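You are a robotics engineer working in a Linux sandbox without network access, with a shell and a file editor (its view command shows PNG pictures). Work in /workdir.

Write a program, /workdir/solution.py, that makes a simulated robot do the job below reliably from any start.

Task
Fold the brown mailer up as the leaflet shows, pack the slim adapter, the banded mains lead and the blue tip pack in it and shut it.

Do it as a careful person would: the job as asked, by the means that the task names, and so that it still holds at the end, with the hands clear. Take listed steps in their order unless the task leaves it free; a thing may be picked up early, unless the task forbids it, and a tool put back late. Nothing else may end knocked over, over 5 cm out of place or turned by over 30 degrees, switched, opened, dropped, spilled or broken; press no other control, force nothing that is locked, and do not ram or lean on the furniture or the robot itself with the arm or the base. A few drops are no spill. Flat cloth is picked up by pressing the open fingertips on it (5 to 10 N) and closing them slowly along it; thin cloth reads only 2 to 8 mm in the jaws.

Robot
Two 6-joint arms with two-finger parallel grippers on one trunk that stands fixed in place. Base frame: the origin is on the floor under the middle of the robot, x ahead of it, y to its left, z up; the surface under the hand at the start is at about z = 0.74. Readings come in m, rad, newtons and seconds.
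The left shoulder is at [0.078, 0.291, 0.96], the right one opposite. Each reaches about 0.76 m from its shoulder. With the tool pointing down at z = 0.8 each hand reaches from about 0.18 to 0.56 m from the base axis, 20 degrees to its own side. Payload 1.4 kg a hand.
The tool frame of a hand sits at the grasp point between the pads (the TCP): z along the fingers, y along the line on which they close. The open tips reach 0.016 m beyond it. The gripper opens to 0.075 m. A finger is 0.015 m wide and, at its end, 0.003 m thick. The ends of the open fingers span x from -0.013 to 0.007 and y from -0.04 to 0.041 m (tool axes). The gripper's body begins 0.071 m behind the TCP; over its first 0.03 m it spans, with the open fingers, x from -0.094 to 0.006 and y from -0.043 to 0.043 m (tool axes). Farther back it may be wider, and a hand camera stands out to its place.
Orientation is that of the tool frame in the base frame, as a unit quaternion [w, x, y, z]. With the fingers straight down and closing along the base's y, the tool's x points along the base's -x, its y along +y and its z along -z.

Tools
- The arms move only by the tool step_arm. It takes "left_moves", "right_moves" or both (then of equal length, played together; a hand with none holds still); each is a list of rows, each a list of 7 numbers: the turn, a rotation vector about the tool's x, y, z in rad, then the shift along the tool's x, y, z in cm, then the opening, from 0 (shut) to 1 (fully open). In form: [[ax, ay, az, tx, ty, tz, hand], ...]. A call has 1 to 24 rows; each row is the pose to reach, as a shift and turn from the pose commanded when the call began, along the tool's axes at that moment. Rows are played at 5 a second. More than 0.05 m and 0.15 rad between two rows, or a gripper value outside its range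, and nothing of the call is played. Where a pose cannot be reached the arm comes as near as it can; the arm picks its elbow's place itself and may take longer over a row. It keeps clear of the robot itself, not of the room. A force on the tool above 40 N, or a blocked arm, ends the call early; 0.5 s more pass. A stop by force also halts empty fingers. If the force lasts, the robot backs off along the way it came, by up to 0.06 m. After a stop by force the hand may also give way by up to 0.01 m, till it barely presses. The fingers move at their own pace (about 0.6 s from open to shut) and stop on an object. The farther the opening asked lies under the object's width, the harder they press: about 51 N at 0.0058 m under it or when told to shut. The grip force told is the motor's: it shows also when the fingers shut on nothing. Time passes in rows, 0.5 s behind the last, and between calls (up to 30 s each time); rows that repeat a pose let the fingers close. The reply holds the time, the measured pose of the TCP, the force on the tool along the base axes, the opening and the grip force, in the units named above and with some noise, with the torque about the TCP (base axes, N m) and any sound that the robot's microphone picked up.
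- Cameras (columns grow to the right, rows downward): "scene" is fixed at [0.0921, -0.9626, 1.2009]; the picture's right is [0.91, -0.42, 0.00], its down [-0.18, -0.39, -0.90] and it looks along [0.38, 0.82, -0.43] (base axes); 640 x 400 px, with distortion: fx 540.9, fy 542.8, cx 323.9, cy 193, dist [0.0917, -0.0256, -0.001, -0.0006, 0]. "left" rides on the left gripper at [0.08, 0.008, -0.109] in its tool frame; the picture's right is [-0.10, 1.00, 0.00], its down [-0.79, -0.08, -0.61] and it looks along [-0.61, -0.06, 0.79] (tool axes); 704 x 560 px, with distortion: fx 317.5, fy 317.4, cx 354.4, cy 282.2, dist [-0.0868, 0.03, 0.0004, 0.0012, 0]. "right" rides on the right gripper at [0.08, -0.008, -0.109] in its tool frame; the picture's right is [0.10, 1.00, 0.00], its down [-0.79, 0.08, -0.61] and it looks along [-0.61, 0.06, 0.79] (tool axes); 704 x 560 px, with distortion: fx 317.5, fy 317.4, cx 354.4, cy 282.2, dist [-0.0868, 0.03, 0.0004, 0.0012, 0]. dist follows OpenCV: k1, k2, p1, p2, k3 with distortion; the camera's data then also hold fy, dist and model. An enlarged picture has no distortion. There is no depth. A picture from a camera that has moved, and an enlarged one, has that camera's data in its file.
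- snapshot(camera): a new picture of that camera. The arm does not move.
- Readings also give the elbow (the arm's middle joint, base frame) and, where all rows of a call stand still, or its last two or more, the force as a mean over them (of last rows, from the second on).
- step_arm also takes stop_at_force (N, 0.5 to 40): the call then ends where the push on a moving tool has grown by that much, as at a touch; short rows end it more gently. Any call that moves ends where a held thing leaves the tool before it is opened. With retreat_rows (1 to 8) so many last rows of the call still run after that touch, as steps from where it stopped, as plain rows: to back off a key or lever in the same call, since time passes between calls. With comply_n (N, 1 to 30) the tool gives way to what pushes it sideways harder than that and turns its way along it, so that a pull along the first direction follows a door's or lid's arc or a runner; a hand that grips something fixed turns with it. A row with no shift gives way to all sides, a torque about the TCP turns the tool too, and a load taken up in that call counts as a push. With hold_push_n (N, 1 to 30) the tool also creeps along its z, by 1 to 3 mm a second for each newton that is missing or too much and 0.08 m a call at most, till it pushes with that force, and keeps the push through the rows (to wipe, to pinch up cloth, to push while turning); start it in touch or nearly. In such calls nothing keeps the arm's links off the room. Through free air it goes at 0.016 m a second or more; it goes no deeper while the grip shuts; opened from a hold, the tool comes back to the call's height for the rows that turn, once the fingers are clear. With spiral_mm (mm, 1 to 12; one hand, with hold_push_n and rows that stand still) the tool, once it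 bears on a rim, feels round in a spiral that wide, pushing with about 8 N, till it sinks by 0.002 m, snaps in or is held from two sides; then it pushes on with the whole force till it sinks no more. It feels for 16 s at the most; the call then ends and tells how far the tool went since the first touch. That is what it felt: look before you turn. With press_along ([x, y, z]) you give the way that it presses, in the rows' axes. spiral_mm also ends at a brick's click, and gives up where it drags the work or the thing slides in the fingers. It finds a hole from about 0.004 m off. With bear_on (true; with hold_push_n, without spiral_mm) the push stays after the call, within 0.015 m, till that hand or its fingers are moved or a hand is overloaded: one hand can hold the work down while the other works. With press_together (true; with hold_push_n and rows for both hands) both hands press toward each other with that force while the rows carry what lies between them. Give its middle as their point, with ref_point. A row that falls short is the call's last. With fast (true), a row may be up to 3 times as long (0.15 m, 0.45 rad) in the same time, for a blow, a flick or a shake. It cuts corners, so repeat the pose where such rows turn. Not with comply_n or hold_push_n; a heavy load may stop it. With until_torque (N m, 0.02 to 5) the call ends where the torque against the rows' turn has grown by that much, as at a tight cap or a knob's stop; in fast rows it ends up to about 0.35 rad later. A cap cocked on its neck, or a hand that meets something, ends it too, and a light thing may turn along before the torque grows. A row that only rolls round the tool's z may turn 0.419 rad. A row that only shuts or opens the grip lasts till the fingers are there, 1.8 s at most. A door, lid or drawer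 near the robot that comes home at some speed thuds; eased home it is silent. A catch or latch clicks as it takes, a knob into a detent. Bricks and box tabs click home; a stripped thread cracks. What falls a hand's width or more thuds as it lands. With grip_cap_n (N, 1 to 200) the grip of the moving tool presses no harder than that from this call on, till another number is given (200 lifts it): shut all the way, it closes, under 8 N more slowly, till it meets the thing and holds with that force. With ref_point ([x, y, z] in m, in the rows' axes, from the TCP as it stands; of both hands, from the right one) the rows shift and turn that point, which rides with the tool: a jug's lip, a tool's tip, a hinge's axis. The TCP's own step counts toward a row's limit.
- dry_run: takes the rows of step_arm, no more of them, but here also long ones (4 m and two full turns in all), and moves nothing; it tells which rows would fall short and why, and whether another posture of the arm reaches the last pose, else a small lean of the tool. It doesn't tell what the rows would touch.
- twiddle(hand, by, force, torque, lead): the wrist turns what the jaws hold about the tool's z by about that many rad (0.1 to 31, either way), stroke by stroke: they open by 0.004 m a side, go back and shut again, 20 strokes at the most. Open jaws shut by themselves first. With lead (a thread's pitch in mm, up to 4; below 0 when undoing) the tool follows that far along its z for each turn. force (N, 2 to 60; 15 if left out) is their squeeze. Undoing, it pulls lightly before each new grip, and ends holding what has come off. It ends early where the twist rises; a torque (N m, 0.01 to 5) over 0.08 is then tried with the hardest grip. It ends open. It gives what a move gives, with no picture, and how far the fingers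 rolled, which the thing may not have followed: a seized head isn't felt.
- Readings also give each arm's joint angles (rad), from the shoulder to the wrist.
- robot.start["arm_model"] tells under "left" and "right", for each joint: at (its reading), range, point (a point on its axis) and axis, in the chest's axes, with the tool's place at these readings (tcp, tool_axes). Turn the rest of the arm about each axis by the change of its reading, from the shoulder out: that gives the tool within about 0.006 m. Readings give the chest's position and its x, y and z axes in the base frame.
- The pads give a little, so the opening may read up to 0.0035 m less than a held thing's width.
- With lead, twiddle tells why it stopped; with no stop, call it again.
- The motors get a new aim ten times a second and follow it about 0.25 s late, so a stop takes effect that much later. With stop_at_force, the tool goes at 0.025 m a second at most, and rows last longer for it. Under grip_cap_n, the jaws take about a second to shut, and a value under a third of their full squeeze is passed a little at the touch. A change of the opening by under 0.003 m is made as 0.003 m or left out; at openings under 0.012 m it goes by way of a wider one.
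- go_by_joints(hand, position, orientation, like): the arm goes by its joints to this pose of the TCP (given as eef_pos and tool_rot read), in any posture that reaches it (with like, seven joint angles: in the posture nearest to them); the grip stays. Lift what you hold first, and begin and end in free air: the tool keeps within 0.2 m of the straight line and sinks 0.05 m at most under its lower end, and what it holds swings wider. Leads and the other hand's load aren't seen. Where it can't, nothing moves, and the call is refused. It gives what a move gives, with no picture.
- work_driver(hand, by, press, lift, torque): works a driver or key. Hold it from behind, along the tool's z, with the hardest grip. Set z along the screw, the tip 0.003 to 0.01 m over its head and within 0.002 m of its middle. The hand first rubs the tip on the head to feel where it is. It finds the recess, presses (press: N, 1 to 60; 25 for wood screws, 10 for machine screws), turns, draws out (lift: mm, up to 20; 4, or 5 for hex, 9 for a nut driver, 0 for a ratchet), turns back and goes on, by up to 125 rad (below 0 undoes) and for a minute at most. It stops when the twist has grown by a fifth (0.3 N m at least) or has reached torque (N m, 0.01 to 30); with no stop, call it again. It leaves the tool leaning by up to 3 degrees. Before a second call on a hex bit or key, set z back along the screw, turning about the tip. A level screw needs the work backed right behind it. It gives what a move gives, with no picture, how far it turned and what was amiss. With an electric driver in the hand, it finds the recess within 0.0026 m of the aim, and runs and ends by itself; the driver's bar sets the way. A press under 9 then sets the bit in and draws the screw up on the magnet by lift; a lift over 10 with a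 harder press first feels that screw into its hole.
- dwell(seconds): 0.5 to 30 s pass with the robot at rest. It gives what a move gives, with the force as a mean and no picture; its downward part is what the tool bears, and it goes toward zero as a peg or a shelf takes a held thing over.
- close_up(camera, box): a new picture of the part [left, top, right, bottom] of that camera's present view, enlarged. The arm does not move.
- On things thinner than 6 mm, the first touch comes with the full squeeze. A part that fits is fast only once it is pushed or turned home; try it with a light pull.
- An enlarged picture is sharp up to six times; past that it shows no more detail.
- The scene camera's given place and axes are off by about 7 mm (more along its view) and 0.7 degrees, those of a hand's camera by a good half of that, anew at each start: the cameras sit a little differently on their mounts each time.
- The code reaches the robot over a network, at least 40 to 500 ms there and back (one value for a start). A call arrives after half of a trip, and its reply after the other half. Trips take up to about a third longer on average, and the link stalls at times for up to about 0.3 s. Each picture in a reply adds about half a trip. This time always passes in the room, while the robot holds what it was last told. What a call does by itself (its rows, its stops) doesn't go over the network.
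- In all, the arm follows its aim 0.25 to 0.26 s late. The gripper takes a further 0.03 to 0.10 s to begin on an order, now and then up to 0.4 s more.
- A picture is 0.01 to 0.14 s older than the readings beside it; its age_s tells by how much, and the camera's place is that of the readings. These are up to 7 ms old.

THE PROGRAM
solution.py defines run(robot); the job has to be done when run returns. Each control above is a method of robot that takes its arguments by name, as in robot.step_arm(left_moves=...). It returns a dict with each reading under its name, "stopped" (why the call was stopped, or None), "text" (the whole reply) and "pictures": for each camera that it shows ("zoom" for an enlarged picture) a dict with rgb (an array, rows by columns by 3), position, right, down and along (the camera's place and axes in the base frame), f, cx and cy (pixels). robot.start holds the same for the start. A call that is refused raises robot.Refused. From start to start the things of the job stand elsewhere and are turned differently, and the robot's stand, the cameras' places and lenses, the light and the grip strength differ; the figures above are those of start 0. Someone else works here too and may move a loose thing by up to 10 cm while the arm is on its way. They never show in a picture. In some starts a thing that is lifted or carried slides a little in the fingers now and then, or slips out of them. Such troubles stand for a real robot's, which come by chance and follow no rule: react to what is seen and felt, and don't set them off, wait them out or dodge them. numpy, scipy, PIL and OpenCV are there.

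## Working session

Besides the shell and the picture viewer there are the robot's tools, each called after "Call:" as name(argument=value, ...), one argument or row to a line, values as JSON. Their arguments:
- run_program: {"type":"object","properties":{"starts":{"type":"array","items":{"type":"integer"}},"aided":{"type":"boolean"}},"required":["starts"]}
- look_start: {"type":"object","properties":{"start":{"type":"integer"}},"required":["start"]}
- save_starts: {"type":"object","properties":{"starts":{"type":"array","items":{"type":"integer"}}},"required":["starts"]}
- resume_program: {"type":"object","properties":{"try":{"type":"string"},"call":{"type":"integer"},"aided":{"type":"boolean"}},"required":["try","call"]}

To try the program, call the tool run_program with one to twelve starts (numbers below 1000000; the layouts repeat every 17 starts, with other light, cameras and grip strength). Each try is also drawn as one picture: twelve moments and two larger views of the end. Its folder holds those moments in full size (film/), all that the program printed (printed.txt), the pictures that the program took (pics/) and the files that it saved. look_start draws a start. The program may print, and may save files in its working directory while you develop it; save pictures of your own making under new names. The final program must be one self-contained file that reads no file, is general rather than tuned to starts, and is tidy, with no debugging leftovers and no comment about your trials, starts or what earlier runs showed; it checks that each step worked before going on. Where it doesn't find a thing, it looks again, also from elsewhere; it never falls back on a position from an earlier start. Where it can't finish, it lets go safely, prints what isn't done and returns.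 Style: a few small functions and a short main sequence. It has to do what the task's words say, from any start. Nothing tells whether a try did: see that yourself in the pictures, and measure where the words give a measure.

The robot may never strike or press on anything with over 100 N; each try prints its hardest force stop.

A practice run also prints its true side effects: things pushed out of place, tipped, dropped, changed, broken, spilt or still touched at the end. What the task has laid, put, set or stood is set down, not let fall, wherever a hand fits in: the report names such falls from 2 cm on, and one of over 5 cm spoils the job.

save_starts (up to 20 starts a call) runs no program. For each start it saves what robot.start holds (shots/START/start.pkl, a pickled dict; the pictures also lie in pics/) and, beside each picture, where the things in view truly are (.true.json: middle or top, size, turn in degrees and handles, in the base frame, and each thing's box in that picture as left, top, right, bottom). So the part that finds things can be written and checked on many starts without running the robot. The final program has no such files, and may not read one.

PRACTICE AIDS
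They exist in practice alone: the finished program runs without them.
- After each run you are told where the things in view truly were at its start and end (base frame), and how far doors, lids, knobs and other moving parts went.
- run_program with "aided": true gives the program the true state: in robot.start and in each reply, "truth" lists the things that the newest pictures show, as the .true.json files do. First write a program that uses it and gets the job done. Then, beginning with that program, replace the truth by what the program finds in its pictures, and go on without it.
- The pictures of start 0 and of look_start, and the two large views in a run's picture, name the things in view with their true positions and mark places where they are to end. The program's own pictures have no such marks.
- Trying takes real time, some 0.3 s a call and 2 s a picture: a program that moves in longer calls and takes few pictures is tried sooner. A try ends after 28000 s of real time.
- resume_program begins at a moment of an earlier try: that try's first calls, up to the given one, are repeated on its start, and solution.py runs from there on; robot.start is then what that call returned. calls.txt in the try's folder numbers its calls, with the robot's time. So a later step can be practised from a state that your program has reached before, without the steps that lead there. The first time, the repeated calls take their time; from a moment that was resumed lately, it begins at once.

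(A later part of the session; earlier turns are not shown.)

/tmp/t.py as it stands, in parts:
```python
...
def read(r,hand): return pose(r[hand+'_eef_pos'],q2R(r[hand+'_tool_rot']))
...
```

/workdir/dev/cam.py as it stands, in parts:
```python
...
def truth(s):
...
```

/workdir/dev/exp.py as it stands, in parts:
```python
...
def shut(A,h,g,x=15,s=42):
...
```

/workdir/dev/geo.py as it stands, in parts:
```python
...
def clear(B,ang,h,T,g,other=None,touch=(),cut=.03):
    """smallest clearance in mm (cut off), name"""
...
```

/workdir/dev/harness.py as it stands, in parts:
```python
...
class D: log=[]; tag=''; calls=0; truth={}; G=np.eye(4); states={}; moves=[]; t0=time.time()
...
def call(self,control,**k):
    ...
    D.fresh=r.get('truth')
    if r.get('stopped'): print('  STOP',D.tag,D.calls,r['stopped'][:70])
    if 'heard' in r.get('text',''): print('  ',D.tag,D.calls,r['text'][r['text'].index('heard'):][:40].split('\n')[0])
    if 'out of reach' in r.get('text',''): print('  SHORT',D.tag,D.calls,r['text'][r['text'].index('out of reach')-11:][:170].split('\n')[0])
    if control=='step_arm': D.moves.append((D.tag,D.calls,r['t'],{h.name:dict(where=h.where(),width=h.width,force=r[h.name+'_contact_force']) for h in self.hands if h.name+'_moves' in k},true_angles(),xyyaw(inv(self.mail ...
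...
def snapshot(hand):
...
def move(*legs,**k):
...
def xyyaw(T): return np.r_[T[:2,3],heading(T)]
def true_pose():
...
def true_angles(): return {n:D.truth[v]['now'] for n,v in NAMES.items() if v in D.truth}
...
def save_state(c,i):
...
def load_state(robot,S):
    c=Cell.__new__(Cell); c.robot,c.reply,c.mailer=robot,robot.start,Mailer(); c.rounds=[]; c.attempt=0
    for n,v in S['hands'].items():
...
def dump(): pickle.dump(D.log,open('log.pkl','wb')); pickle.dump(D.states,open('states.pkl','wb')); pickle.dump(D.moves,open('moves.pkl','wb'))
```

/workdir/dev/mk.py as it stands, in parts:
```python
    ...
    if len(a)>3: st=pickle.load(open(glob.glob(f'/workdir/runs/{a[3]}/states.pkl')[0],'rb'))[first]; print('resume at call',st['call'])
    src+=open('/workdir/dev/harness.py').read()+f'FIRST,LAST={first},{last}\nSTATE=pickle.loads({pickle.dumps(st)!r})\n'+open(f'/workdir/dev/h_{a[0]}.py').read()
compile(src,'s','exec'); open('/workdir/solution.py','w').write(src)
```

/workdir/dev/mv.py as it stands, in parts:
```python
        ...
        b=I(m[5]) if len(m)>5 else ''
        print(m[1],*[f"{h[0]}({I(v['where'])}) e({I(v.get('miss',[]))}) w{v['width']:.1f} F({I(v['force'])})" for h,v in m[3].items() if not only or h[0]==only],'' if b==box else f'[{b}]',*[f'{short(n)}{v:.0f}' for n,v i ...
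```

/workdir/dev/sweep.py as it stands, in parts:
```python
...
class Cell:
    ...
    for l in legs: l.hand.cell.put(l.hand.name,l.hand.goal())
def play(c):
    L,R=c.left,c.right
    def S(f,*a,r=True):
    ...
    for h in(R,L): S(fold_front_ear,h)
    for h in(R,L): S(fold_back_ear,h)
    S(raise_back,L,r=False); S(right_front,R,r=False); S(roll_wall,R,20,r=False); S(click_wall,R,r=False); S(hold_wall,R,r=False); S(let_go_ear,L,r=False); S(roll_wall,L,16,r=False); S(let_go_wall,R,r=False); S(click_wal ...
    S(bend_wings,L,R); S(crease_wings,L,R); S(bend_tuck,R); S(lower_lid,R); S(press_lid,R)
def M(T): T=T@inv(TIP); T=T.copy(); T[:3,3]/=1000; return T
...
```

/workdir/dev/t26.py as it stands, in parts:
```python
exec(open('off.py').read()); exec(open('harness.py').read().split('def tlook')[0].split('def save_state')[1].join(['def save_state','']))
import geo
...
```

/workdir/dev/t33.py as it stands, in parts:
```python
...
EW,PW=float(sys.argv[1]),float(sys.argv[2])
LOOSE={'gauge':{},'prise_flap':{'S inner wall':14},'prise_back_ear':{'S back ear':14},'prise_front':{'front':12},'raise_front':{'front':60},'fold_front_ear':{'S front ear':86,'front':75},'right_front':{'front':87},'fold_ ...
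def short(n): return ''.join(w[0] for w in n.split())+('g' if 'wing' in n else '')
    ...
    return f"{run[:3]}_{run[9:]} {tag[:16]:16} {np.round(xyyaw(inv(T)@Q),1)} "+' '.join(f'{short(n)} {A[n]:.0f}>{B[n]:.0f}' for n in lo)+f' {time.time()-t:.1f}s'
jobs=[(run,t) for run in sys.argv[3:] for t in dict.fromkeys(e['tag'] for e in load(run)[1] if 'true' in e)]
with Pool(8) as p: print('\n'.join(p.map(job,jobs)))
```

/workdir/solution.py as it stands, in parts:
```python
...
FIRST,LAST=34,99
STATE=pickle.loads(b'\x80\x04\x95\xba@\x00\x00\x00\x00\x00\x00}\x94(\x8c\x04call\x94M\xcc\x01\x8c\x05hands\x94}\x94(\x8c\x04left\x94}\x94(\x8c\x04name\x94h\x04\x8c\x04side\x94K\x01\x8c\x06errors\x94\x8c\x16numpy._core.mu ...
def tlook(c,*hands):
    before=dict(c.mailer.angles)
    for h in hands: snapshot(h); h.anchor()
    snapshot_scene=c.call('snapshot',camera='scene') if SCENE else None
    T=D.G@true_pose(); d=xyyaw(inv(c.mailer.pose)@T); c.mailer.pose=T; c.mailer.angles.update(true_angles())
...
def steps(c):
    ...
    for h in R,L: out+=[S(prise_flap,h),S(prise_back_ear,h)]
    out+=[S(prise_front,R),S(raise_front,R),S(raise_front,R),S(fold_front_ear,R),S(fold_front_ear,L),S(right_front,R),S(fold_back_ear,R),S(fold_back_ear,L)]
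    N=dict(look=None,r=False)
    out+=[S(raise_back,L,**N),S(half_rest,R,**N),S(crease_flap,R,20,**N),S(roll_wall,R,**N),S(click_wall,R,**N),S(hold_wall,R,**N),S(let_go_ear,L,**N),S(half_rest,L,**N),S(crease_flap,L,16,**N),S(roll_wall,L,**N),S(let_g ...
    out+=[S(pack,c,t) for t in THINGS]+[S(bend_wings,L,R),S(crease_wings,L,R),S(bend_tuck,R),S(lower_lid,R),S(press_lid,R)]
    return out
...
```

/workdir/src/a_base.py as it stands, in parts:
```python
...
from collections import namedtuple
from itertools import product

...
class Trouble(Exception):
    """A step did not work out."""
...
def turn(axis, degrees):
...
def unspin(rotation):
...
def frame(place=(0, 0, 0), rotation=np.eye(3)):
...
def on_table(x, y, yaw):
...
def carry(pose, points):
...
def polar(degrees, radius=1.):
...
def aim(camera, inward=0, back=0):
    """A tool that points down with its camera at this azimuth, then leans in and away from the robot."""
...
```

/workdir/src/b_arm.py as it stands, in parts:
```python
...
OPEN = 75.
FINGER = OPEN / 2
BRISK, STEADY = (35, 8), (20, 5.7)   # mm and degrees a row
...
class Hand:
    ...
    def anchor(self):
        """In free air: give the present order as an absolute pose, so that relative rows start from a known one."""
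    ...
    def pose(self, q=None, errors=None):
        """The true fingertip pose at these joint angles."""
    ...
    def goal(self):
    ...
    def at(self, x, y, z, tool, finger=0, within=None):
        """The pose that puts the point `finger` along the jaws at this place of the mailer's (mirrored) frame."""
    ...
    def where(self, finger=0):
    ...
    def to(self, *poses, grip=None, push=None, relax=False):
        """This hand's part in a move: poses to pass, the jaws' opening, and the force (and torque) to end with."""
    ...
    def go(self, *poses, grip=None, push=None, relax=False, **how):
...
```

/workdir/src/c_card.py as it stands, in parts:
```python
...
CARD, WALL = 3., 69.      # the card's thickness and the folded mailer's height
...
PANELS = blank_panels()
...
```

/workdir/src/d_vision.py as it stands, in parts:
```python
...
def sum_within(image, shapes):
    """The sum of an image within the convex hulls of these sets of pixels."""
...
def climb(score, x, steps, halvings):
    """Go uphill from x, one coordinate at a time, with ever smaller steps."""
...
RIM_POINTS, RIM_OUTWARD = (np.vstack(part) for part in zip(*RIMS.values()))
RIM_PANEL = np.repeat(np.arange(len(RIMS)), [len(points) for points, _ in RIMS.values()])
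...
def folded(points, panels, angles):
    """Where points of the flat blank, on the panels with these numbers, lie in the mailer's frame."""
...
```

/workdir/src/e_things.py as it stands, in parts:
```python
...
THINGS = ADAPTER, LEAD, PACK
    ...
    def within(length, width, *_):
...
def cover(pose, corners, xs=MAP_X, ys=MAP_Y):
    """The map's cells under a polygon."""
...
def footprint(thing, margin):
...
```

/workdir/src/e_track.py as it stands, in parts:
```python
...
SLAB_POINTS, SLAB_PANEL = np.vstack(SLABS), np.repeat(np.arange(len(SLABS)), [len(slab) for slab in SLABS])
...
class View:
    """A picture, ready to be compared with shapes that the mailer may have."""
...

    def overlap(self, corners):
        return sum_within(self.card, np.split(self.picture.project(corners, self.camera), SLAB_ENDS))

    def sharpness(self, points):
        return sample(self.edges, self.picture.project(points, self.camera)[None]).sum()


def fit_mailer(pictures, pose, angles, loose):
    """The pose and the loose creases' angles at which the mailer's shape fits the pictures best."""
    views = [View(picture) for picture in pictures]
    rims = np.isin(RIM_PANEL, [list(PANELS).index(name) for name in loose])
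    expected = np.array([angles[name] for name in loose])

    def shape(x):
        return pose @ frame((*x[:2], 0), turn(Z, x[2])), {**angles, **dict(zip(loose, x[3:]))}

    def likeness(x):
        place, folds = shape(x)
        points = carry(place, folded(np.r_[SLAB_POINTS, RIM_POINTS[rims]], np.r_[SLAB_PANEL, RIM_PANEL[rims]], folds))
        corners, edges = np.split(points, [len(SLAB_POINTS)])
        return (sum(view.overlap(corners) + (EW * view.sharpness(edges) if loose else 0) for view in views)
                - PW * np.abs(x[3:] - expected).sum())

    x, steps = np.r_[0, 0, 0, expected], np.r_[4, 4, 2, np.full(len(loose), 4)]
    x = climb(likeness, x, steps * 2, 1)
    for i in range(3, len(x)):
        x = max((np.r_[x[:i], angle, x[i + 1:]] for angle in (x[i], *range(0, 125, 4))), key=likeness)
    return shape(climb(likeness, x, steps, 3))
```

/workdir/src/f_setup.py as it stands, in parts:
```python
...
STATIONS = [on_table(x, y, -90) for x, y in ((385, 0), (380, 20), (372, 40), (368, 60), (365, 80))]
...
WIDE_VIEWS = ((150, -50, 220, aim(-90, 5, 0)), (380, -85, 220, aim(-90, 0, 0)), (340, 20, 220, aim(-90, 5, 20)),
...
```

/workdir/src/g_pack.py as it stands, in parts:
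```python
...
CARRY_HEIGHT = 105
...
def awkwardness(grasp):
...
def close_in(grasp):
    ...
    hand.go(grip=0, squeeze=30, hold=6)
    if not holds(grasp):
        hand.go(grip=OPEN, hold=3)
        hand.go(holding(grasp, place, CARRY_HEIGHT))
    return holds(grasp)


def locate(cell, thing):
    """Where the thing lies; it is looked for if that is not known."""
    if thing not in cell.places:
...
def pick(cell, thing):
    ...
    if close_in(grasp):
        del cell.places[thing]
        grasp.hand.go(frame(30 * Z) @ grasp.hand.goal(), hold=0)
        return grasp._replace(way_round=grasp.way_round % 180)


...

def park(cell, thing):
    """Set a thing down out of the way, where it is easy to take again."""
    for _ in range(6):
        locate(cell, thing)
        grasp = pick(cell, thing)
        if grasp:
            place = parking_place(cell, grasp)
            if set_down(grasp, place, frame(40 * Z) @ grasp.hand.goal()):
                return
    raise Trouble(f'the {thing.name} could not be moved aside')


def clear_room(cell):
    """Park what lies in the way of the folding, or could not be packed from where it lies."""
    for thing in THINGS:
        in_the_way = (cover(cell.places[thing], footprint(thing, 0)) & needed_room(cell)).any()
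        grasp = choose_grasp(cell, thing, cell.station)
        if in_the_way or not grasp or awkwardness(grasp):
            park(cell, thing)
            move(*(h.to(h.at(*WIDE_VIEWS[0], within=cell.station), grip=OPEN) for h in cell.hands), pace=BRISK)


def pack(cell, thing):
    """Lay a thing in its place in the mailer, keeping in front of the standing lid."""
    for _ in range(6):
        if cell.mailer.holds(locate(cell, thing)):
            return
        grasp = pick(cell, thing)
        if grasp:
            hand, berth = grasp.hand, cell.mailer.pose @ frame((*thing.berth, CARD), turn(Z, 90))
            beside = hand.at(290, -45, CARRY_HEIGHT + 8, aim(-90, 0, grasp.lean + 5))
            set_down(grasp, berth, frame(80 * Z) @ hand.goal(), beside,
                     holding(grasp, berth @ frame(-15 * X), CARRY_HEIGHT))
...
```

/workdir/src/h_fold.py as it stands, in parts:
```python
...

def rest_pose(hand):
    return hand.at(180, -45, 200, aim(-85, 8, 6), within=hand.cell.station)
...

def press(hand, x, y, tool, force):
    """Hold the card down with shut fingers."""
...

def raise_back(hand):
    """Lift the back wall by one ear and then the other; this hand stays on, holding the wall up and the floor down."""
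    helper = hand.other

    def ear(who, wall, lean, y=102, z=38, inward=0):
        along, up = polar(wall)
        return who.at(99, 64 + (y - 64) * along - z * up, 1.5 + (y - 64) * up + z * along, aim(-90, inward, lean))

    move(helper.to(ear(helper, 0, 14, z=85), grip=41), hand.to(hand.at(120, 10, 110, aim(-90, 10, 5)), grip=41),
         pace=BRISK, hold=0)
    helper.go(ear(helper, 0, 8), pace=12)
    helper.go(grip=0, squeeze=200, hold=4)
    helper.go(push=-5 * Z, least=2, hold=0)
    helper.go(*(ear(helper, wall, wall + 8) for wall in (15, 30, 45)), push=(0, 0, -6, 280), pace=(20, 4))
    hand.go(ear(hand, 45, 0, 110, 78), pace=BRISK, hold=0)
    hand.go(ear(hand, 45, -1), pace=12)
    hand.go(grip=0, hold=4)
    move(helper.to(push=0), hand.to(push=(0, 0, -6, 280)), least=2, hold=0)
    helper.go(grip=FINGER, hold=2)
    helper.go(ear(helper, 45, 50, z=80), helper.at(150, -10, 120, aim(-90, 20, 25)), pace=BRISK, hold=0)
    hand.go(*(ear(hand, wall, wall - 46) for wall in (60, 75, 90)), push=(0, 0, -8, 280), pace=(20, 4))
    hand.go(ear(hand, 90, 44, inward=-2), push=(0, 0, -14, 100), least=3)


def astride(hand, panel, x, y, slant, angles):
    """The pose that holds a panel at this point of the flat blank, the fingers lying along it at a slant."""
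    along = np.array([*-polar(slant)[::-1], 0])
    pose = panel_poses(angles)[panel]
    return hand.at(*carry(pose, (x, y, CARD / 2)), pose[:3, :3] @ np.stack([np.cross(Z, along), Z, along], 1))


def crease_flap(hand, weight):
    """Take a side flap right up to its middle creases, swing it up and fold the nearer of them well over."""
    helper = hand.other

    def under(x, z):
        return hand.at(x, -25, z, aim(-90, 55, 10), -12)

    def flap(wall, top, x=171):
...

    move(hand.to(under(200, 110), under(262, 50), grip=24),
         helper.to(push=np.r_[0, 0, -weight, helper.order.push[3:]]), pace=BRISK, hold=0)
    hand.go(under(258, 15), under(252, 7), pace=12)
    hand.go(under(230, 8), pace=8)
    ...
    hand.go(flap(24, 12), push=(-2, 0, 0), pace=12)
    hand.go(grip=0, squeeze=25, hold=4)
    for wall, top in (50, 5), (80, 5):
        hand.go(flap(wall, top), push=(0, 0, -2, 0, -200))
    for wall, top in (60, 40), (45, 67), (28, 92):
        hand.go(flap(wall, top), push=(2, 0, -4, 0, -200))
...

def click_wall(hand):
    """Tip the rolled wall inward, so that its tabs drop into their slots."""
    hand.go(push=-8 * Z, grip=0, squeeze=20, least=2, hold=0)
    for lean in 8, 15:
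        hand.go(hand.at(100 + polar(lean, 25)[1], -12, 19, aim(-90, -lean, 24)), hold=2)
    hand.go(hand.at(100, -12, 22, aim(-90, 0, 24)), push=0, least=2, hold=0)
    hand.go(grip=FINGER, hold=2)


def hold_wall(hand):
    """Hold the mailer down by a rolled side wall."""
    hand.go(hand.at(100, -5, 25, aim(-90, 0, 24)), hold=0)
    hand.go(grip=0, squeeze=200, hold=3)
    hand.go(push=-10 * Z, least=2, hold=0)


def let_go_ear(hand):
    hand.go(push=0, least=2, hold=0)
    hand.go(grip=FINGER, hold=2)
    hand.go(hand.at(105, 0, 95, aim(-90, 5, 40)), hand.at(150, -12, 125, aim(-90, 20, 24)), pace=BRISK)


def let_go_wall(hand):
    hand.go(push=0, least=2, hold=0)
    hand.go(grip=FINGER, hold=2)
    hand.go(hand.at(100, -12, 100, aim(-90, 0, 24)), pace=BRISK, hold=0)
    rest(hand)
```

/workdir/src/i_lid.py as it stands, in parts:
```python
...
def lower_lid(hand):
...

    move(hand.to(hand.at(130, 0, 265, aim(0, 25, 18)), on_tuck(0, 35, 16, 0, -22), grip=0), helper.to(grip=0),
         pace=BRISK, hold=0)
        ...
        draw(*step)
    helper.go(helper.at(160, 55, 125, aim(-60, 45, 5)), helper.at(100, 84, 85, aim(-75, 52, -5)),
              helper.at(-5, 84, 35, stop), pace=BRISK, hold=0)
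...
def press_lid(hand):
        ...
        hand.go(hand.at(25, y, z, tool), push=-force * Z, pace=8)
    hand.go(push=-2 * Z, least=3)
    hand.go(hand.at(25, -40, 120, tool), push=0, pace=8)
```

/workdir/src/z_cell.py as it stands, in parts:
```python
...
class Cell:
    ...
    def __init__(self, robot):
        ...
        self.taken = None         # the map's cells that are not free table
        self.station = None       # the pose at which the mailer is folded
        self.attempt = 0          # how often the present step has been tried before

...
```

```bash
cd /workdir; python3 - <<'E'
p='src/e_track.py'; s=open(p).read()
a=s.index('def fit_mailer')
s=s[:a]+'''def fit_mailer(pictures, pose, angles, loose):
    """The pose and the loose creases' angles that fit the pictures best; None if they don't show the mailer."""
    views = [View(picture) for picture in pictures]
    rims = np.isin(RIM_PANEL, [list(PANELS).index(name) for name in loose])
    points, panels = np.r_[SLAB_POINTS, RIM_POINTS[rims]], np.r_[SLAB_PANEL, RIM_PANEL[rims]]
    expected = np.array([angles[name] for name in loose])

    def state(x):
        return pose @ frame((*x[:2], 0), turn(Z, x[2])), {**angles, **dict(zip(loose, x[3:]))}

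    def shape(x):
        place, folds = state(x)
        return np.split(carry(place, folded(points, panels, folds)), [len(SLAB_POINTS)])

    def likeness(x):
        corners, edges = shape(x)
        return (sum(view.within(view.card, corners) + 20 * view.along(edges) for view in views)
                - 3 * np.abs(x[3:] - expected).sum())

    x = np.r_[climb(lambda shift: likeness(np.r_[shift, expected]), np.zeros(3), np.array([16, 16, 8]), 2), expected]
    for i in [*range(3, len(x))] * 2:
        x = max((np.r_[x[:i], angle, x[i + 1:]] for angle in (x[i], *range(0, 125, 5))), key=likeness)
    x = climb(likeness, x, np.r_[4, 4, 2, np.full(len(loose), 4)], 3)
    card, seen = np.sum([[view.within(image, shape(x)[0]) for image in (view.card, abs(view.card))] for view in views], 0)
    return state(x) if card > .7 * seen > 5000 else None


def look(cell, expected=(), hands=()):
    """Rest the hands and see where the mailer stands, and how far the creases are folded that should now be so."""
    mailer, hands = cell.mailer, hands or cell.hands
    expected = dict(expected, front=dict(expected).get('front', mailer.angles['front']))
    for shift in (0, 0, 0), (0, 0, 45), (30, 0, 20):
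        rest(*hands, shift=shift)
        found = fit_mailer([snapshot(hand) for hand in hands], mailer.pose, {**mailer.angles, **expected}, list(expected))
        for hand in hands:
            hand.anchor()
        if found:
            mailer.pose, mailer.angles = found
            return
    raise Trouble('the mailer was lost from sight')
'''
s=s.replace('''    def overlap(self, corners):
        return sum_within(self.card, np.split''','''    def within(self, image, corners):
        return sum_within(image, np.split''').replace("def sharpness(self, points)","def along(self, points)")
open(p,'w').write(s)

p='src/h_fold.py'; s=open(p).read()
a=s.index('def rest_pose'); b=s.index('def press(')
s=s[:a]+'''def rest(*hands, shift=(0, 0, 0)):
    """Lift the open hands clear of the mailer, to where their cameras see all of it."""
    poses = [hand.at(180, -45, 200, aim(-85, 8, 6), within=frame(shift) @ hand.cell.station) for hand in hands]
    move(*(hand.to(pose, grip=OPEN, push=0) for hand, pose in zip(hands, poses)), pace=BRISK)


'''+s[b:]
a=s.index('def raise_back'); b=s.index('def astride')
s=s[:a]+'''def raise_back(hand):
    """Lift the back wall by one ear and then the other; this hand stays on, holding the wall up and the floor down."""
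    helper, start = hand.other, hand.cell.mailer.angles['back']
    midway = 45 if start < 35 else start

    def ear(who, wall, lean, y=102, z=38, inward=0):
        along, up = polar(wall)
        return who.at(99, 64 + (y - 64) * along - z * up, 1.5 + (y - 64) * up + z * along, aim(-90, inward, lean))

    if start < midway:
        move(helper.to(ear(helper, start, start + 14, z=85), grip=41),
             hand.to(hand.at(120, 10, 110, aim(-90, 10, 5)), grip=41), pace=BRISK, hold=0)
        helper.go(ear(helper, start, start + 8), pace=12)
        helper.go(grip=0, squeeze=200, hold=4)
        helper.go(push=-5 * Z, least=2, hold=0)
        helper.go(*(ear(helper, wall, wall + 8) for wall in np.linspace(start, midway, 4)[1:]),
                  push=(0, 0, -6, 280), pace=(20, 4))
    hand.go(ear(hand, midway, midway - 45, 110 + (midway - 45) / 2, 78), grip=41, pace=BRISK, hold=0)
    hand.go(ear(hand, midway, midway - 46), pace=12)
    hand.go(grip=0, squeeze=200, hold=4)
    move(helper.to(push=0), hand.to(push=(0, 0, -6, 280)), least=2, hold=0)
    if start < midway:
        helper.go(grip=FINGER, hold=2)
        helper.go(ear(helper, 45, 50, z=80), helper.at(150, -10, 120, aim(-90, 20, 25)), pace=BRISK, hold=0)
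    hand.go(*(ear(hand, wall, wall - 46) for wall in np.linspace(midway, 90, 4)[1:]),
            push=(0, 0, -8, 280), pace=(20, 4))
    hand.go(ear(hand, 90, 44, inward=-2), push=(0, 0, -20, 100), least=3)


def hold_wall(hand):
    """Hold the mailer down by a side wall that is already locked."""
    hand.go(hand.at(102, -10, 95, aim(-90, 0, 40)), grip=FINGER, pace=BRISK)
    hand.go(hand.at(100, 20, 36, aim(-90, 0, 44)), pace=12)
    hand.go(grip=0, squeeze=200, hold=3)
    hand.go(push=(0, 0, -18, 100), least=3)


'''+s[b:]
s=s.replace("def crease_flap(hand, weight):","def crease_flap(hand):").replace('''    """Take a side flap right up to its middle creases, swing it up and fold the nearer of them well over."""
    helper = hand.other

''','''    """Take a side flap right up to its middle creases, swing it up and fold the nearer of them well over."""
''').replace('''    move(hand.to(under(200, 110), under(262, 50), grip=24),
         helper.to(push=np.r_[0, 0, -weight, helper.order.push[3:]]), pace=BRISK, hold=0)
''','''    hand.go(under(200, 110), under(262, 50), grip=24, pace=BRISK, hold=0)
''').replace('''    hand.go(grip=0, squeeze=25, hold=4)
    for wall, top in (50''','''    hand.go(grip=0, squeeze=25, hold=4)
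    if hand.width < 1:
        raise Trouble('a side flap was missed')
    for wall, top in (50''')
a=s.index('def click_wall')
s=s[:a]+'''def click_wall(hand):
    """Tip the rolled wall inward, so that its tabs drop into their slots, and let go of it."""
    hand.go(push=-8 * Z, grip=0, squeeze=20, least=2, hold=0)
    for lean in 8, 15:
        hand.go(hand.at(100 + polar(lean, 25)[1], -12, 19, aim(-90, -lean, 24)), hold=2)
    hand.go(hand.at(100, -12, 22, aim(-90, 0, 24)), push=0, least=2, hold=0)
    hand.go(grip=FINGER, hold=2)
    hand.go(hand.at(100, -12, 100, aim(-90, 0, 24)), pace=BRISK, hold=0)


def fold_side(hand):
    """Roll a side flap into a wall and lock it, while the other hand holds the mailer."""
    helper, cell = hand.other, hand.cell
    if cell.mailer.angles[f'{helper.name} outer wall'] > 80:
        hold_wall(helper)
    else:
        if cell.mailer.angles['front'] < 80:
            right_front(hand)
            look(cell)
        raise_back(helper)
    look(cell, {'back': 90}, [hand])
    if cell.mailer.angles['back'] < 82:
        raise Trouble('the back wall is not upright')
    if cell.mailer.angles[f'{hand.name} wall top'] < 20:
        crease_flap(hand)
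    roll_wall(hand)
    click_wall(hand)
    helper.go(push=0, least=2, hold=0)
    helper.go(grip=FINGER, hold=2)
    helper.go(helper.at(105, 0, 95, aim(-90, 5, 40)), pace=BRISK, hold=0)
'''
open(p,'w').write(s)

p='src/i_lid.py'; s=open(p).read()
a=s.index("    move(hand.to(hand.at(130, 0, 265"); b=s.index("    helper.go(helper.at(160, 55, 125, aim(-60, 45, 5)), helper.at(100, 84, 85")
s=s[:a]+'''    start, bent = (hand.cell.mailer.angles[name] for name in ('lid', 'tuck'))
    move(hand.to(hand.at(130, 0, 265, aim(0, 25, 18)), on_tuck(start, bent, 16, 0, -22), grip=0), helper.to(grip=0),
         pace=BRISK, hold=0)
    hand.go(on_tuck(start, bent, 16, 0, -5), pace=10)
    for lid, tuck, back, push in (8, 46, 12, (-1, -1.5)), (25, 48, 10, (-.5, -2)):
        if lid > start:
            draw(lid, max(tuck, bent), back, 0, push)
    draw(45, max(52, bent), 10, OPEN, (0, -2))
'''+s[b:]
s=s.replace('''    hand.go(push=-2 * Z, least=3)
    hand.go(hand.at(25, -40, 120, tool), push=0, pace=8)
''','''    hand.go(push=-2 * Z, least=3)
    hand.go(hand.at(25, -40, 120, tool), push=0, pace=8)
''')
open(p,'w').write(s)

p='src/g_pack.py'; s=open(p).read()
s=s.replace('''        del cell.places[thing]
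        grasp.hand.go(frame(30 * Z) @ grasp.hand.goal(), hold=0)
''','''        cell.load = grasp, cell.places.pop(thing)
        grasp.hand.go(frame(30 * Z) @ grasp.hand.goal(), hold=0)
''')
s=s.replace('''    if not holds(grasp):
        hand.go(holding(grasp, place, CARRY_HEIGHT), grip=OPEN, pace=BRISK)
        return False
    hand.go(holding(grasp, place, 15), holding(grasp, place, -1), pace=10)
    hand.go(grip=span(grasp) + 6, hold=3)
''','''    if not holds(grasp):
        cell.load = None
        hand.go(holding(grasp, place, CARRY_HEIGHT), grip=OPEN, pace=BRISK)
        return False
    hand.go(holding(grasp, place, 15), holding(grasp, place, -1), pace=10)
    cell.load = None
    hand.go(grip=span(grasp) + 6, hold=3)
''')
a=s.index('def park(')
s=s[:a]+'''def park(cell, thing):
    """Set a thing down out of the way, where it is easy to take again."""
    locate(cell, thing)
    grasp = pick(cell, thing)
    if grasp:
        set_down(grasp, parking_place(cell, grasp), frame(40 * Z) @ grasp.hand.goal())
        grasp.hand.go(grasp.hand.at(*WIDE_VIEWS[0], within=cell.station), grip=OPEN, pace=BRISK)


def well_placed(cell, thing):
    """Whether a thing is out of the way of the folding and can be packed from where it lies."""
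    if (cover(locate(cell, thing), footprint(thing, 0)) & needed_room(cell)).any():
        return False
    grasp = choose_grasp(cell, thing, cell.station)
    return grasp and not awkwardness(grasp)


def pack(cell, thing):
    """Lay a thing in its place in the mailer, keeping in front of the standing lid."""
    grasp = pick(cell, thing)
    if grasp:
        hand, berth = grasp.hand, cell.mailer.pose @ frame((*thing.berth, CARD), turn(Z, 90))
        beside = hand.at(290, -45, CARRY_HEIGHT + 8, aim(-90, 0, grasp.lean + 5))
        set_down(grasp, berth, frame(80 * Z) @ hand.goal(), beside,
                 holding(grasp, berth @ frame(-15 * X), CARRY_HEIGHT))
        hand.go(hand.at(200, -50, 125, aim(-90, 0, 20)), pace=BRISK, hold=0)
        look(cell)


def packed(cell, thing):
    return cell.mailer.holds(locate(cell, thing))
'''
open(p,'w').write(s)

p='src/f_setup.py'; s=open(p).read()
s=s.replace('''        clear_room(cell)
''','''        for thing in THINGS:
            see_to(cell, thing, park, well_placed)
''')
open(p,'w').write(s)

p='src/z_cell.py'; s=open(p).read()
s=s.replace('''        self.attempt = 0 ''','''        self.load = None          # the grasp of the thing that is being carried, and where it came from
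        self.attempt = 0 ''')
s=s.rstrip()+'''


def let_go(cell):
    """Put back what is being carried; then ease off, loosen both grips and draw the hands away."""
    load, cell.load = cell.load, None
    if load:
        set_down(*load, holding(*load, CARRY_HEIGHT))
    move(*(h.to(push=0, relax=True) for h in cell.hands), least=2, hold=0)
    move(*(h.to(grip=min(OPEN, h.width + 20)) for h in cell.hands), hold=2)
    low = [h for h in cell.hands if h.where()[2] < 170]
    for hand in low:
        backed = hand.goal() @ frame(-40 * Z)
        hand.go(backed, frame(max(0, 90 - hand.where()[2]) * Z) @ backed, hold=0)
    rest(*cell.hands)


def attempt(cell, action, *arguments):
    """Do one action; if it runs into trouble, let go."""
    try:
        action(*arguments)
    except Trouble as trouble:
        print(f'{action.__name__}: {trouble}')
        let_go(cell)


def ensure(action, hands, least, expected):
    """Repeat a folding action until the first of the creases that it works on is seen folded at least this far."""
    cell = hands[0].cell
    names = [[name if name in PANELS else f'{hand.name} {name}' for name in expected] for hand in hands]
    for cell.attempt in range(5):
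        attempt(cell, action, *hands)
        look(cell, {name: angle for own in names for name, angle in zip(own, expected.values())})
        if all(cell.mailer.angles[own[0]] >= least for own in names):
            return
    raise Trouble(f'the {names[0][0]} would not fold')


def see_to(cell, thing, action, done):
    """Repeat an action on a thing until it is seen to be done."""
    for _ in range(8):
        if done(cell, thing):
            return
        attempt(cell, action, cell, thing)
    raise Trouble(f'could not {action.__name__} the {thing.name}')


def fold_mailer(cell):
    left, right = [cell.left], [cell.right]
    survey(cell)
    square_blank(cell)
    rest(*cell.hands)
    for hand in right, left:
        ensure(prise_flap, hand, 11, {'inner wall': 15})
        ensure(prise_back_ear, hand, 10, {'back ear': 15})
    ensure(prise_front, right, 7, {'front': 11})
    ensure(raise_front, right, 77, {'front': 86})
    for hand in right, left:
        ensure(fold_front_ear, hand, 78, {'front ear': 87})
    ensure(right_front, right, 81, {'front': 87})
    for hand in right, left:
        ensure(fold_back_ear, hand, 82, {'back ear': 90})
    for hand in right, left:
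        ensure(fold_side, hand, 83, {'outer wall': 90, 'wall top': 81, 'inner wall': 98, 'back': 90})


def pack_things(cell):
    for thing in THINGS:
        see_to(cell, thing, pack, packed)


def shut_mailer(cell):
    ensure(bend_wings, cell.hands, 40, {'wing': 57})
    ensure(crease_wings, cell.hands, 86, {'wing': 94})
    ensure(bend_tuck, [cell.right], 22, {'tuck': 34, 'lid': 0})
    ensure(lower_lid, [cell.right], 60, {'lid': 72, 'tuck': 100})
    ensure(press_lid, [cell.right], 87, {'lid': 91, 'tuck': 89})


def run(robot):
    cell = Cell(robot)
    to_do = {'folded': fold_mailer, 'packed': pack_things, 'shut': shut_mailer}
    try:
        for done, stage in list(to_do.items()):
            stage(cell)
            del to_do[done]
        print('The mailer is folded, packed and shut.')
    except Trouble as trouble:
        with suppress(Trouble):
            let_go(cell)
        print(f'Stopped because {trouble}. The mailer is not {", not ".join(to_do)}.')
'''
s=s.replace("self.station = None       #","self.station = STATIONS[0]    #")
open(p,'w').write(s)
p='src/a_base.py'; s=open(p).read()
s=s.replace("from itertools","from contextlib import suppress\nfrom itertools"); open(p,'w').write(s)
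E
cat > dev/h_truth.py <<'E'
class Stop(BaseException): pass
D.step=0; D.depth=0
def unit(f,tag):
    def g(*a,**k):
        if D.depth: return f(*a,**k)
        i=D.step; D.step+=1
        if i<FIRST: return
        save_state(D.cell,i)
        if i>=LAST: raise Stop
        D.tag=f'{i}.{tag(*a)}'; D.depth=1
        try: return f(*a,**k)
        finally: D.depth=0
    return g
def gauge(c):
    if D.truth: D.G=c.mailer.pose@inv(true_pose())
    print('station',I(xyyaw(c.station)[:2]),'at',I(xyyaw(c.mailer.pose)),'gauge',I(xyyaw(c.mailer.pose)-xyyaw(true_pose())) if D.truth else '',[len(r) for r in c.rounds])
I=lambda a:','.join(str(int(round(v))) for v in np.atleast_1d(a))
_sq=square_blank
def square_blank(c): _sq(c); gauge(c)
survey=unit(survey,lambda c:'survey'); square_blank=unit(square_blank,lambda c:'square')
ensure=unit(ensure,lambda f,hands,*a:f.__name__+':'+''.join(h.name[0] for h in hands)); see_to=unit(see_to,lambda c,t,f,d:f.__name__+':'+t.name.split()[-1])
_rest=rest
def rest(*h,**k):
    if D.depth or FIRST<=2: _rest(*h,**k)
_look=look
def look(c,expected=(),hands=()):
    before,old=dict(c.mailer.angles),c.mailer.pose; n=len(D.log); _look(c,expected,hands); A=c.mailer.angles; d=xyyaw(inv(old)@c.mailer.pose); s=''
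    if D.truth:
        T,B=D.G@true_pose(),true_angles(); e=xyyaw(inv(T)@c.mailer.pose)
        for x in D.log[n:]: x['true']=(T,{**A,**B})
        s=(f' ERR {I(e)}' if max(abs(e[0]),abs(e[1]-1.5),3*abs(e[2]))>3.5 else '')+''.join(f' !{short(k)}{v:.0f}' for k,v in B.items() if abs(v-A[k])>(4.5 if k in expected or k=='front' else 7))
    D.notes.append(f"{D.tag.split('.')[0]}"+(f'#{c.attempt}' if c.attempt else '')+' '+' '.join(f'{short(k)}{v:.0f}' for k,v in A.items() if abs(v-before[k])>3 or k in list(expected)[:1])+(f' moved {I(d)}' if max(abs(d[0]),abs(d[1]),3*abs(d[2]))>6 else '')+s+('' if len(D.log)-n<=2 else ' RELOOK'))
D.notes=[]
import builtins
def print(*a):
    if D.notes: builtins.print(' | '.join(D.notes)); D.notes.clear()
    builtins.print(*a)
_set_down=set_down
def set_down(g,place,*way):
    ok=_set_down(g,place,*way); t=D.truth.get(g.thing.name); c=g.hand.cell; off=''
    if t: off=I(xyyaw(inv(place)@c.mailer.pose@inv(true_pose())@on_table(*(1000*np.array(t['centre'][:2])),t['yaw'])))+f" tilt{t['tilt']}"
    D.notes.append(f"set {g.thing.name.split()[-1]} {D.calls} {I(g[2:])} {'ok' if ok else 'NO'} off {off}"); return ok
_close_in=close_in
def close_in(g):
    was=g.hand.cell.places[g.thing]; ok=_close_in(g); now=g.hand.cell.places.get(g.thing)
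    if not ok: D.notes.append(f"close_in failed {g.thing.name.split()[-1]} {D.calls} {I(xyyaw(was))}>{'' if now is None else I(xyyaw(now))}")
    return ok
_drag=drag_blank
def drag_blank(c): D.notes.append('drag '+I(xyyaw(inv(c.mailer.pose)@c.station))); _drag(c)
_cal=calibrate
def calibrate(c,r):
    m=_cal(c,r); D.notes.append(f'cal {m:.1f}'); return m
_Cell=Cell
def Cell(robot): D.cell=_Cell(robot) if STATE is None else load_state(robot,STATE); return D.cell
_run=run
def run(robot):
    try: _run(robot); save_state(D.cell,D.step)
    except Stop: pass
    except Exception: print('FAIL',D.tag,D.calls,[f"{f.name}:{f.lineno}" for f in traceback.extract_tb(sys.exc_info()[2])][2:],repr(sys.exc_info()[1]))
    dump(); print('t',round(D.cell.reply['t']),'calls',D.calls,'real',round(time.time()-D.t0))
E
python3 - <<'E'
p='/workdir/dev/harness.py'; s=open(p).read()
s=s.replace("c=Cell.__new__(Cell);","c=_Cell.__new__(_Cell); c.load=None;")
s=s[:s.index('def tlook')]
s=s.replace("print('  STOP',D.tag,D.calls,r['stopped'][:70])","D.notes.append(f\"STOP {D.calls} {r['stopped'][15:70]}\")")
s=s.replace("print('  ',D.tag,D.calls,r['text'][r['text'].index('heard'):][:40].split('\\n')[0])","D.notes.append(str(D.calls)+r['text'][r['text'].index('heard')+6:][:40].split('\\n')[0])")
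s=s.replace("how=k)","how=k,rot=np.degrees(inv(h.cell.mailer.pose)[:3,:3]@unspin(h.pose()[:3,:3]@h.goal()[:3,:3].T))*(1,-h.side,-h.side))")
open(p,'w').write(s)
p='/workdir/dev/mv.py'; s=open(p).read()
s=s.replace(" w{v['width']:.1f}"," {'r('+I(v['rot'])+') ' if 'rot' in v else ''}w{v['width']:.1f}"); open(p,'w').write(s)
p='/workdir/dev/sweep.py'; s=open(p).read()
a=s.index("    for h in(R,L): S(fold_back_ear,h)"); b=s.index("    S(bend_wings")
s=s[:a]+'''    S(right_front,R)
    for h in(R,L): S(fold_back_ear,h)
    c.mailer.angles['front']=87; S(fold_side,R); c.mailer.angles['back']=50; S(raise_back,L); c.mailer.angles['right outer wall']=90; S(fold_side,L); c.mailer.angles['tuck']=34
'''+s[b:]
s=s.replace("def play(c):","def look(c,e=(),hands=()): rest(*(hands or c.hands)); c.mailer.angles.update(e)\ndef play(c):")
s=s.replace("S(lower_lid,R);","S(lower_lid,R); c.mailer.angles.update(lid=38,tuck=64); S(lower_lid,R);")
open(p,'w').write(s)
E
cd dev; sed -i 's/^EW,PW=.*//; s/sys.argv\[3:\]/sys.argv[1:]/; s/Pool(8)/Pool(2)/' t33.py; sed -i "s/'let_go_wall':{'S outer wall':90}/'let_go_wall':{'S outer wall':90,'S wall top':81,'S inner wall':98,'back':90}/" t33.py; python3 t33.py 086_start13 091_start7 092_start7 094_start7 | tail -18; python3 sweep.py "[(385,0),(365,80),(350,80)]"
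```

```text
Traceback (most recent call last):
  File "<stdin>", line 3, in <module>
ValueError: substring not found
multiprocessing.pool.RemoteTraceback: 
"""
Traceback (most recent call last):
  File "/workdir/dev/t33.py", line 10, in job
    t=time.time(); Q,B=fit_mailer(P,E[-1]['pose'],{**A,**lo},list(lo))
                       ~~~~~~~~~~^^^^^^^^^^^^^^^^^^^^^^^^^^^^^^^^^^^^^
  File "<string>", line 830, in fit_mailer
  File "<string>", line 484, in climb
  File "<string>", line 830, in <lambda>
  File "<string>", line 827, in likeness
  File "<string>", line 827, in <genexpr>
  File "<string>", line 808, in along
  File "<string>", line 453, in sample
cv2.error: OpenCV(4.12.0) /io/opencv/modules/imgproc/src/imgwarp.cpp:1703: error: (-215:Assertion failed) !_map1.empty() in function 'remap'

"""

The above exception was the direct cause of the following exception:

Traceback (most recent call last):
  File "/workdir/dev/t33.py", line 13, in <module>
    with Pool(2) as p: print('\n'.join(p.map(job,jobs)))
                                       ~~~~~^^^^^^^^^^
cv2.error: OpenCV(4.12.0) /io/opencv/modules/imgproc/src/imgwarp.cpp:1703: error: (-215:Assertion failed) !_map1.empty() in function 'remap'

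Traceback (most recent call last):
  File "/workdir/dev/sweep.py", line 45, in <module>
    try: play(c)
         ~~~~^^^
  File "/workdir/dev/sweep.py", line 38, in play
    S(raise_back,L,r=False); S(right_front,R,r=False); S(roll_wall,R,20,r=False); S(click_wall,R,r=False); S(hold_wall,R,r=False); S(let_go_ear,L,r=False); S(roll_wall,L,16,r=False); S(let_go_wall,R,r=False); S(click_wall,L,r=False); S(let_go_wall,L)
                                                       ~^^^^^^^^^^^^^^^^^^^^^^^^
  File "/workdir/dev/sweep.py", line 31, in S
    c.tag=f.__name__+':'+''.join(h.name[0] for h in a if isinstance(h,Hand)); f(*a)
                                                                              ~^^^^
TypeError: roll_wall() takes 1 positional argument but 2 were given
```

```bash
cd /workdir; python3 - <<'E'
p='/workdir/dev/harness.py'; s=open(p).read()
s=s.replace("c=Cell.__new__(Cell);","c=_Cell.__new__(_Cell); c.load=None;")
s=s.replace("print('  STOP',D.tag,D.calls,r['stopped'][:70])","D.notes.append(f\"STOP {D.calls} {r['stopped'][15:70]}\")")
s=s.replace("print('  ',D.tag,D.calls,r['text'][r['text'].index('heard'):][:40].split('\\n')[0])","D.notes.append(str(D.calls)+r['text'][r['text'].index('heard')+6:][:40].split('\\n')[0])")
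s=s.replace("how=k)","how=k,rot=np.degrees(inv(h.cell.mailer.pose)[:3,:3]@unspin(h.pose()[:3,:3]@h.goal()[:3,:3].T))*(1,-h.side,-h.side))")
open(p,'w').write(s)
p='/workdir/dev/mv.py'; s=open(p).read()
s=s.replace(" w{v['width']:.1f}"," {'r('+I(v['rot'])+') ' if 'rot' in v else ''}w{v['width']:.1f}"); open(p,'w').write(s)
p='/workdir/dev/sweep.py'; s=open(p).read()
a=s.index("    for h in(R,L): S(fold_back_ear,h)"); b=s.index("    S(bend_wings")
s=s[:a]+'''    S(right_front,R)
    for h in(R,L): S(fold_back_ear,h)
    c.mailer.angles['front']=87; S(fold_side,R); c.mailer.angles['back']=50; S(raise_back,L); c.mailer.angles['right outer wall']=90; S(fold_side,L); c.mailer.angles['tuck']=34
'''+s[b:]
s=s.replace("def play(c):","def look(c,e=(),hands=()): rest(*(hands or c.hands)); c.mailer.angles.update(e)\ndef play(c):")
s=s.replace("S(lower_lid,R);","S(lower_lid,R); c.mailer.angles.update(lid=38,tuck=64); S(lower_lid,R);")
open(p,'w').write(s)
E
tail -3 dev/harness.py | cut -c1-100; cd dev; sed -i "s/    t=time.time(); Q,B/    lo.setdefault('front',A['front']); t=time.time(); Q,B/" t33.py; python3 t33.py 086_start13 091_start7 092_start7 094_start7 | tail -16; python3 sweep.py "[(385,0),(365,80),(350,80)]"
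```

```text
    c.taken=None if S['taken'] is None else np.unpackbits(S['taken'])[:len(MAP_X)*len(MAP_Y)].reshap
    c.station=S['station']; D.G=S['G']; D.calls=S['call']; D.truth=S['truth']; return c
def dump(): pickle.dump(D.log,open('log.pkl','wb')); pickle.dump(D.states,open('states.pkl','wb')); 
086_13 17.half_rest:r   [-0.1  2.9  0.8] b 90>90 f 74>72 0.6s
086_13 22.half_rest:l   [0.8 3.4 0.1] b 91>91 f 82>81 0.5s
086_13 26.let_go_wall:l [-0.1  1.   0.2] low 52>50 lwt 30>54 liw 69>44 b 79>44 f 79>74 2.1s
086_13 27.pack:s        [ 0.   0.5 -0. ] f 74>74 0.5s
091_7 22.half_rest:l   [-0.5  2.   0.3] b 91>92 f 88>87 0.5s
091_7 27.let_go_wall:l [ 0.  -0.  -0.2] low 90>90 lwt 80>67 liw 99>94 b 90>90 f 89>89 1.2s
092_7 28.pack:s        [-0.   0.   0.1] f 89>89 0.2s
092_7 29.pack:b        [0.  0.5 0. ] f 89>89 0.4s
092_7 30.pack:b        [-0.   0.4 -0.1] f 89>90 0.3s
092_7 31.bend_wings:lr [-0.  -0.   0.2] lwg 56>55 rwg 57>58 f 89>90 0.5s
092_7 32.crease_wings: [-1.   0.5 -0. ] lwg 93>92 rwg 92>92 f 89>90 0.6s
092_7 33.bend_tuck:r   [ 1.  -0.   0.3] t 33>36 l 1>1 f 89>90 0.5s
092_7 34.lower_lid:r   [1.  0.  0.2] l 35>35 t 64>64 f 90>91 0.5s
092_7 35.press_lid:r   [-0.4  1.2 -0.1] l 40>40 t 64>64 f 90>90 0.5s
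094_7 34.lower_lid:r   [ 2.  1. -0.] l 73>74 t 100>102 f 88>89 0.6s
094_7 35.press_lid:r   [ 0.5  1.  -0. ] l 92>88 t 88>100 f 89>89 0.9s
== 385 0 calls 331 rows 1772
   rest:lr  m0.20l4
   prise_back_ear:r  leaf0 f-[ 469. -129.  773.]
   raise_front:r  arm26
   fold_front_ear:r  arm34
   fold_front_ear:l  arm34
   fold_back_ear:r  leaf0 f+[ 466. -178.  779.]
   fold_side:r  arm10 leaf10 told26('l', 'cam') body[484. -99. 840.]
   raise_back:l  told27('l', 'cam')
   raise_back:l>rest  told34('l', 'cam')
   fold_side:l  arm19 told27('r', 'cam')
== 365 80 calls 331 rows 1760
   rest:lr  m0.16r4
   raise_front:r  arm26
   fold_front_ear:r  arm34
   fold_front_ear:l  m0.20l3 arm33 plate36
   fold_back_ear:r  leaf8 body[446. -80. 746.]
   fold_side:r  arm15 told23('l', 'cam')
   raise_back:l  told23('l', 'cam')
   raise_back:l>rest  told16('l', 'cam')
   fold_side:l  arm23 plate38 told28('r', 'cam')
   bend_wings:lr  m0.06l6
   crease_wings:lr  m0.20l6
== 350 80 calls 331 rows 1757
   rest:lr  m0.16r4
   prise_front:r  plate39 told29('r', 'f+')
   raise_front:r  arm26 plate34 told30('r', 'f+')
   fold_front_ear:r  arm34 plate33 told26('l', 'cam')
   fold_front_ear:l  m0.14l3 arm30 plate24 told28('l', 'body')
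   right_front:r  plate39
   fold_back_ear:r  leaf19 body[431. -99. 743.]
   fold_side:r  arm13 plate35 told23('l', 'cam')
   raise_back:l  told23('l', 'cam')
   raise_back:l>rest  told19('l', 'cam')
   fold_side:l  arm20 plate24 told25('l', 'cam')
   bend_wings:lr  m0.03l6 plate36 told30('l', 'cam')
   crease_wings:lr  m0.19l6
```

```bash
cd /workdir; sed -i "s/ensure(press_lid, \[cell.right\], 87, {'lid': 91, 'tuck': 89})/ensure(press_lid, [cell.right], 86, {'lid': 91})/" src/z_cell.py; python3 dev/mk.py truth
```

```text
(no output)
```

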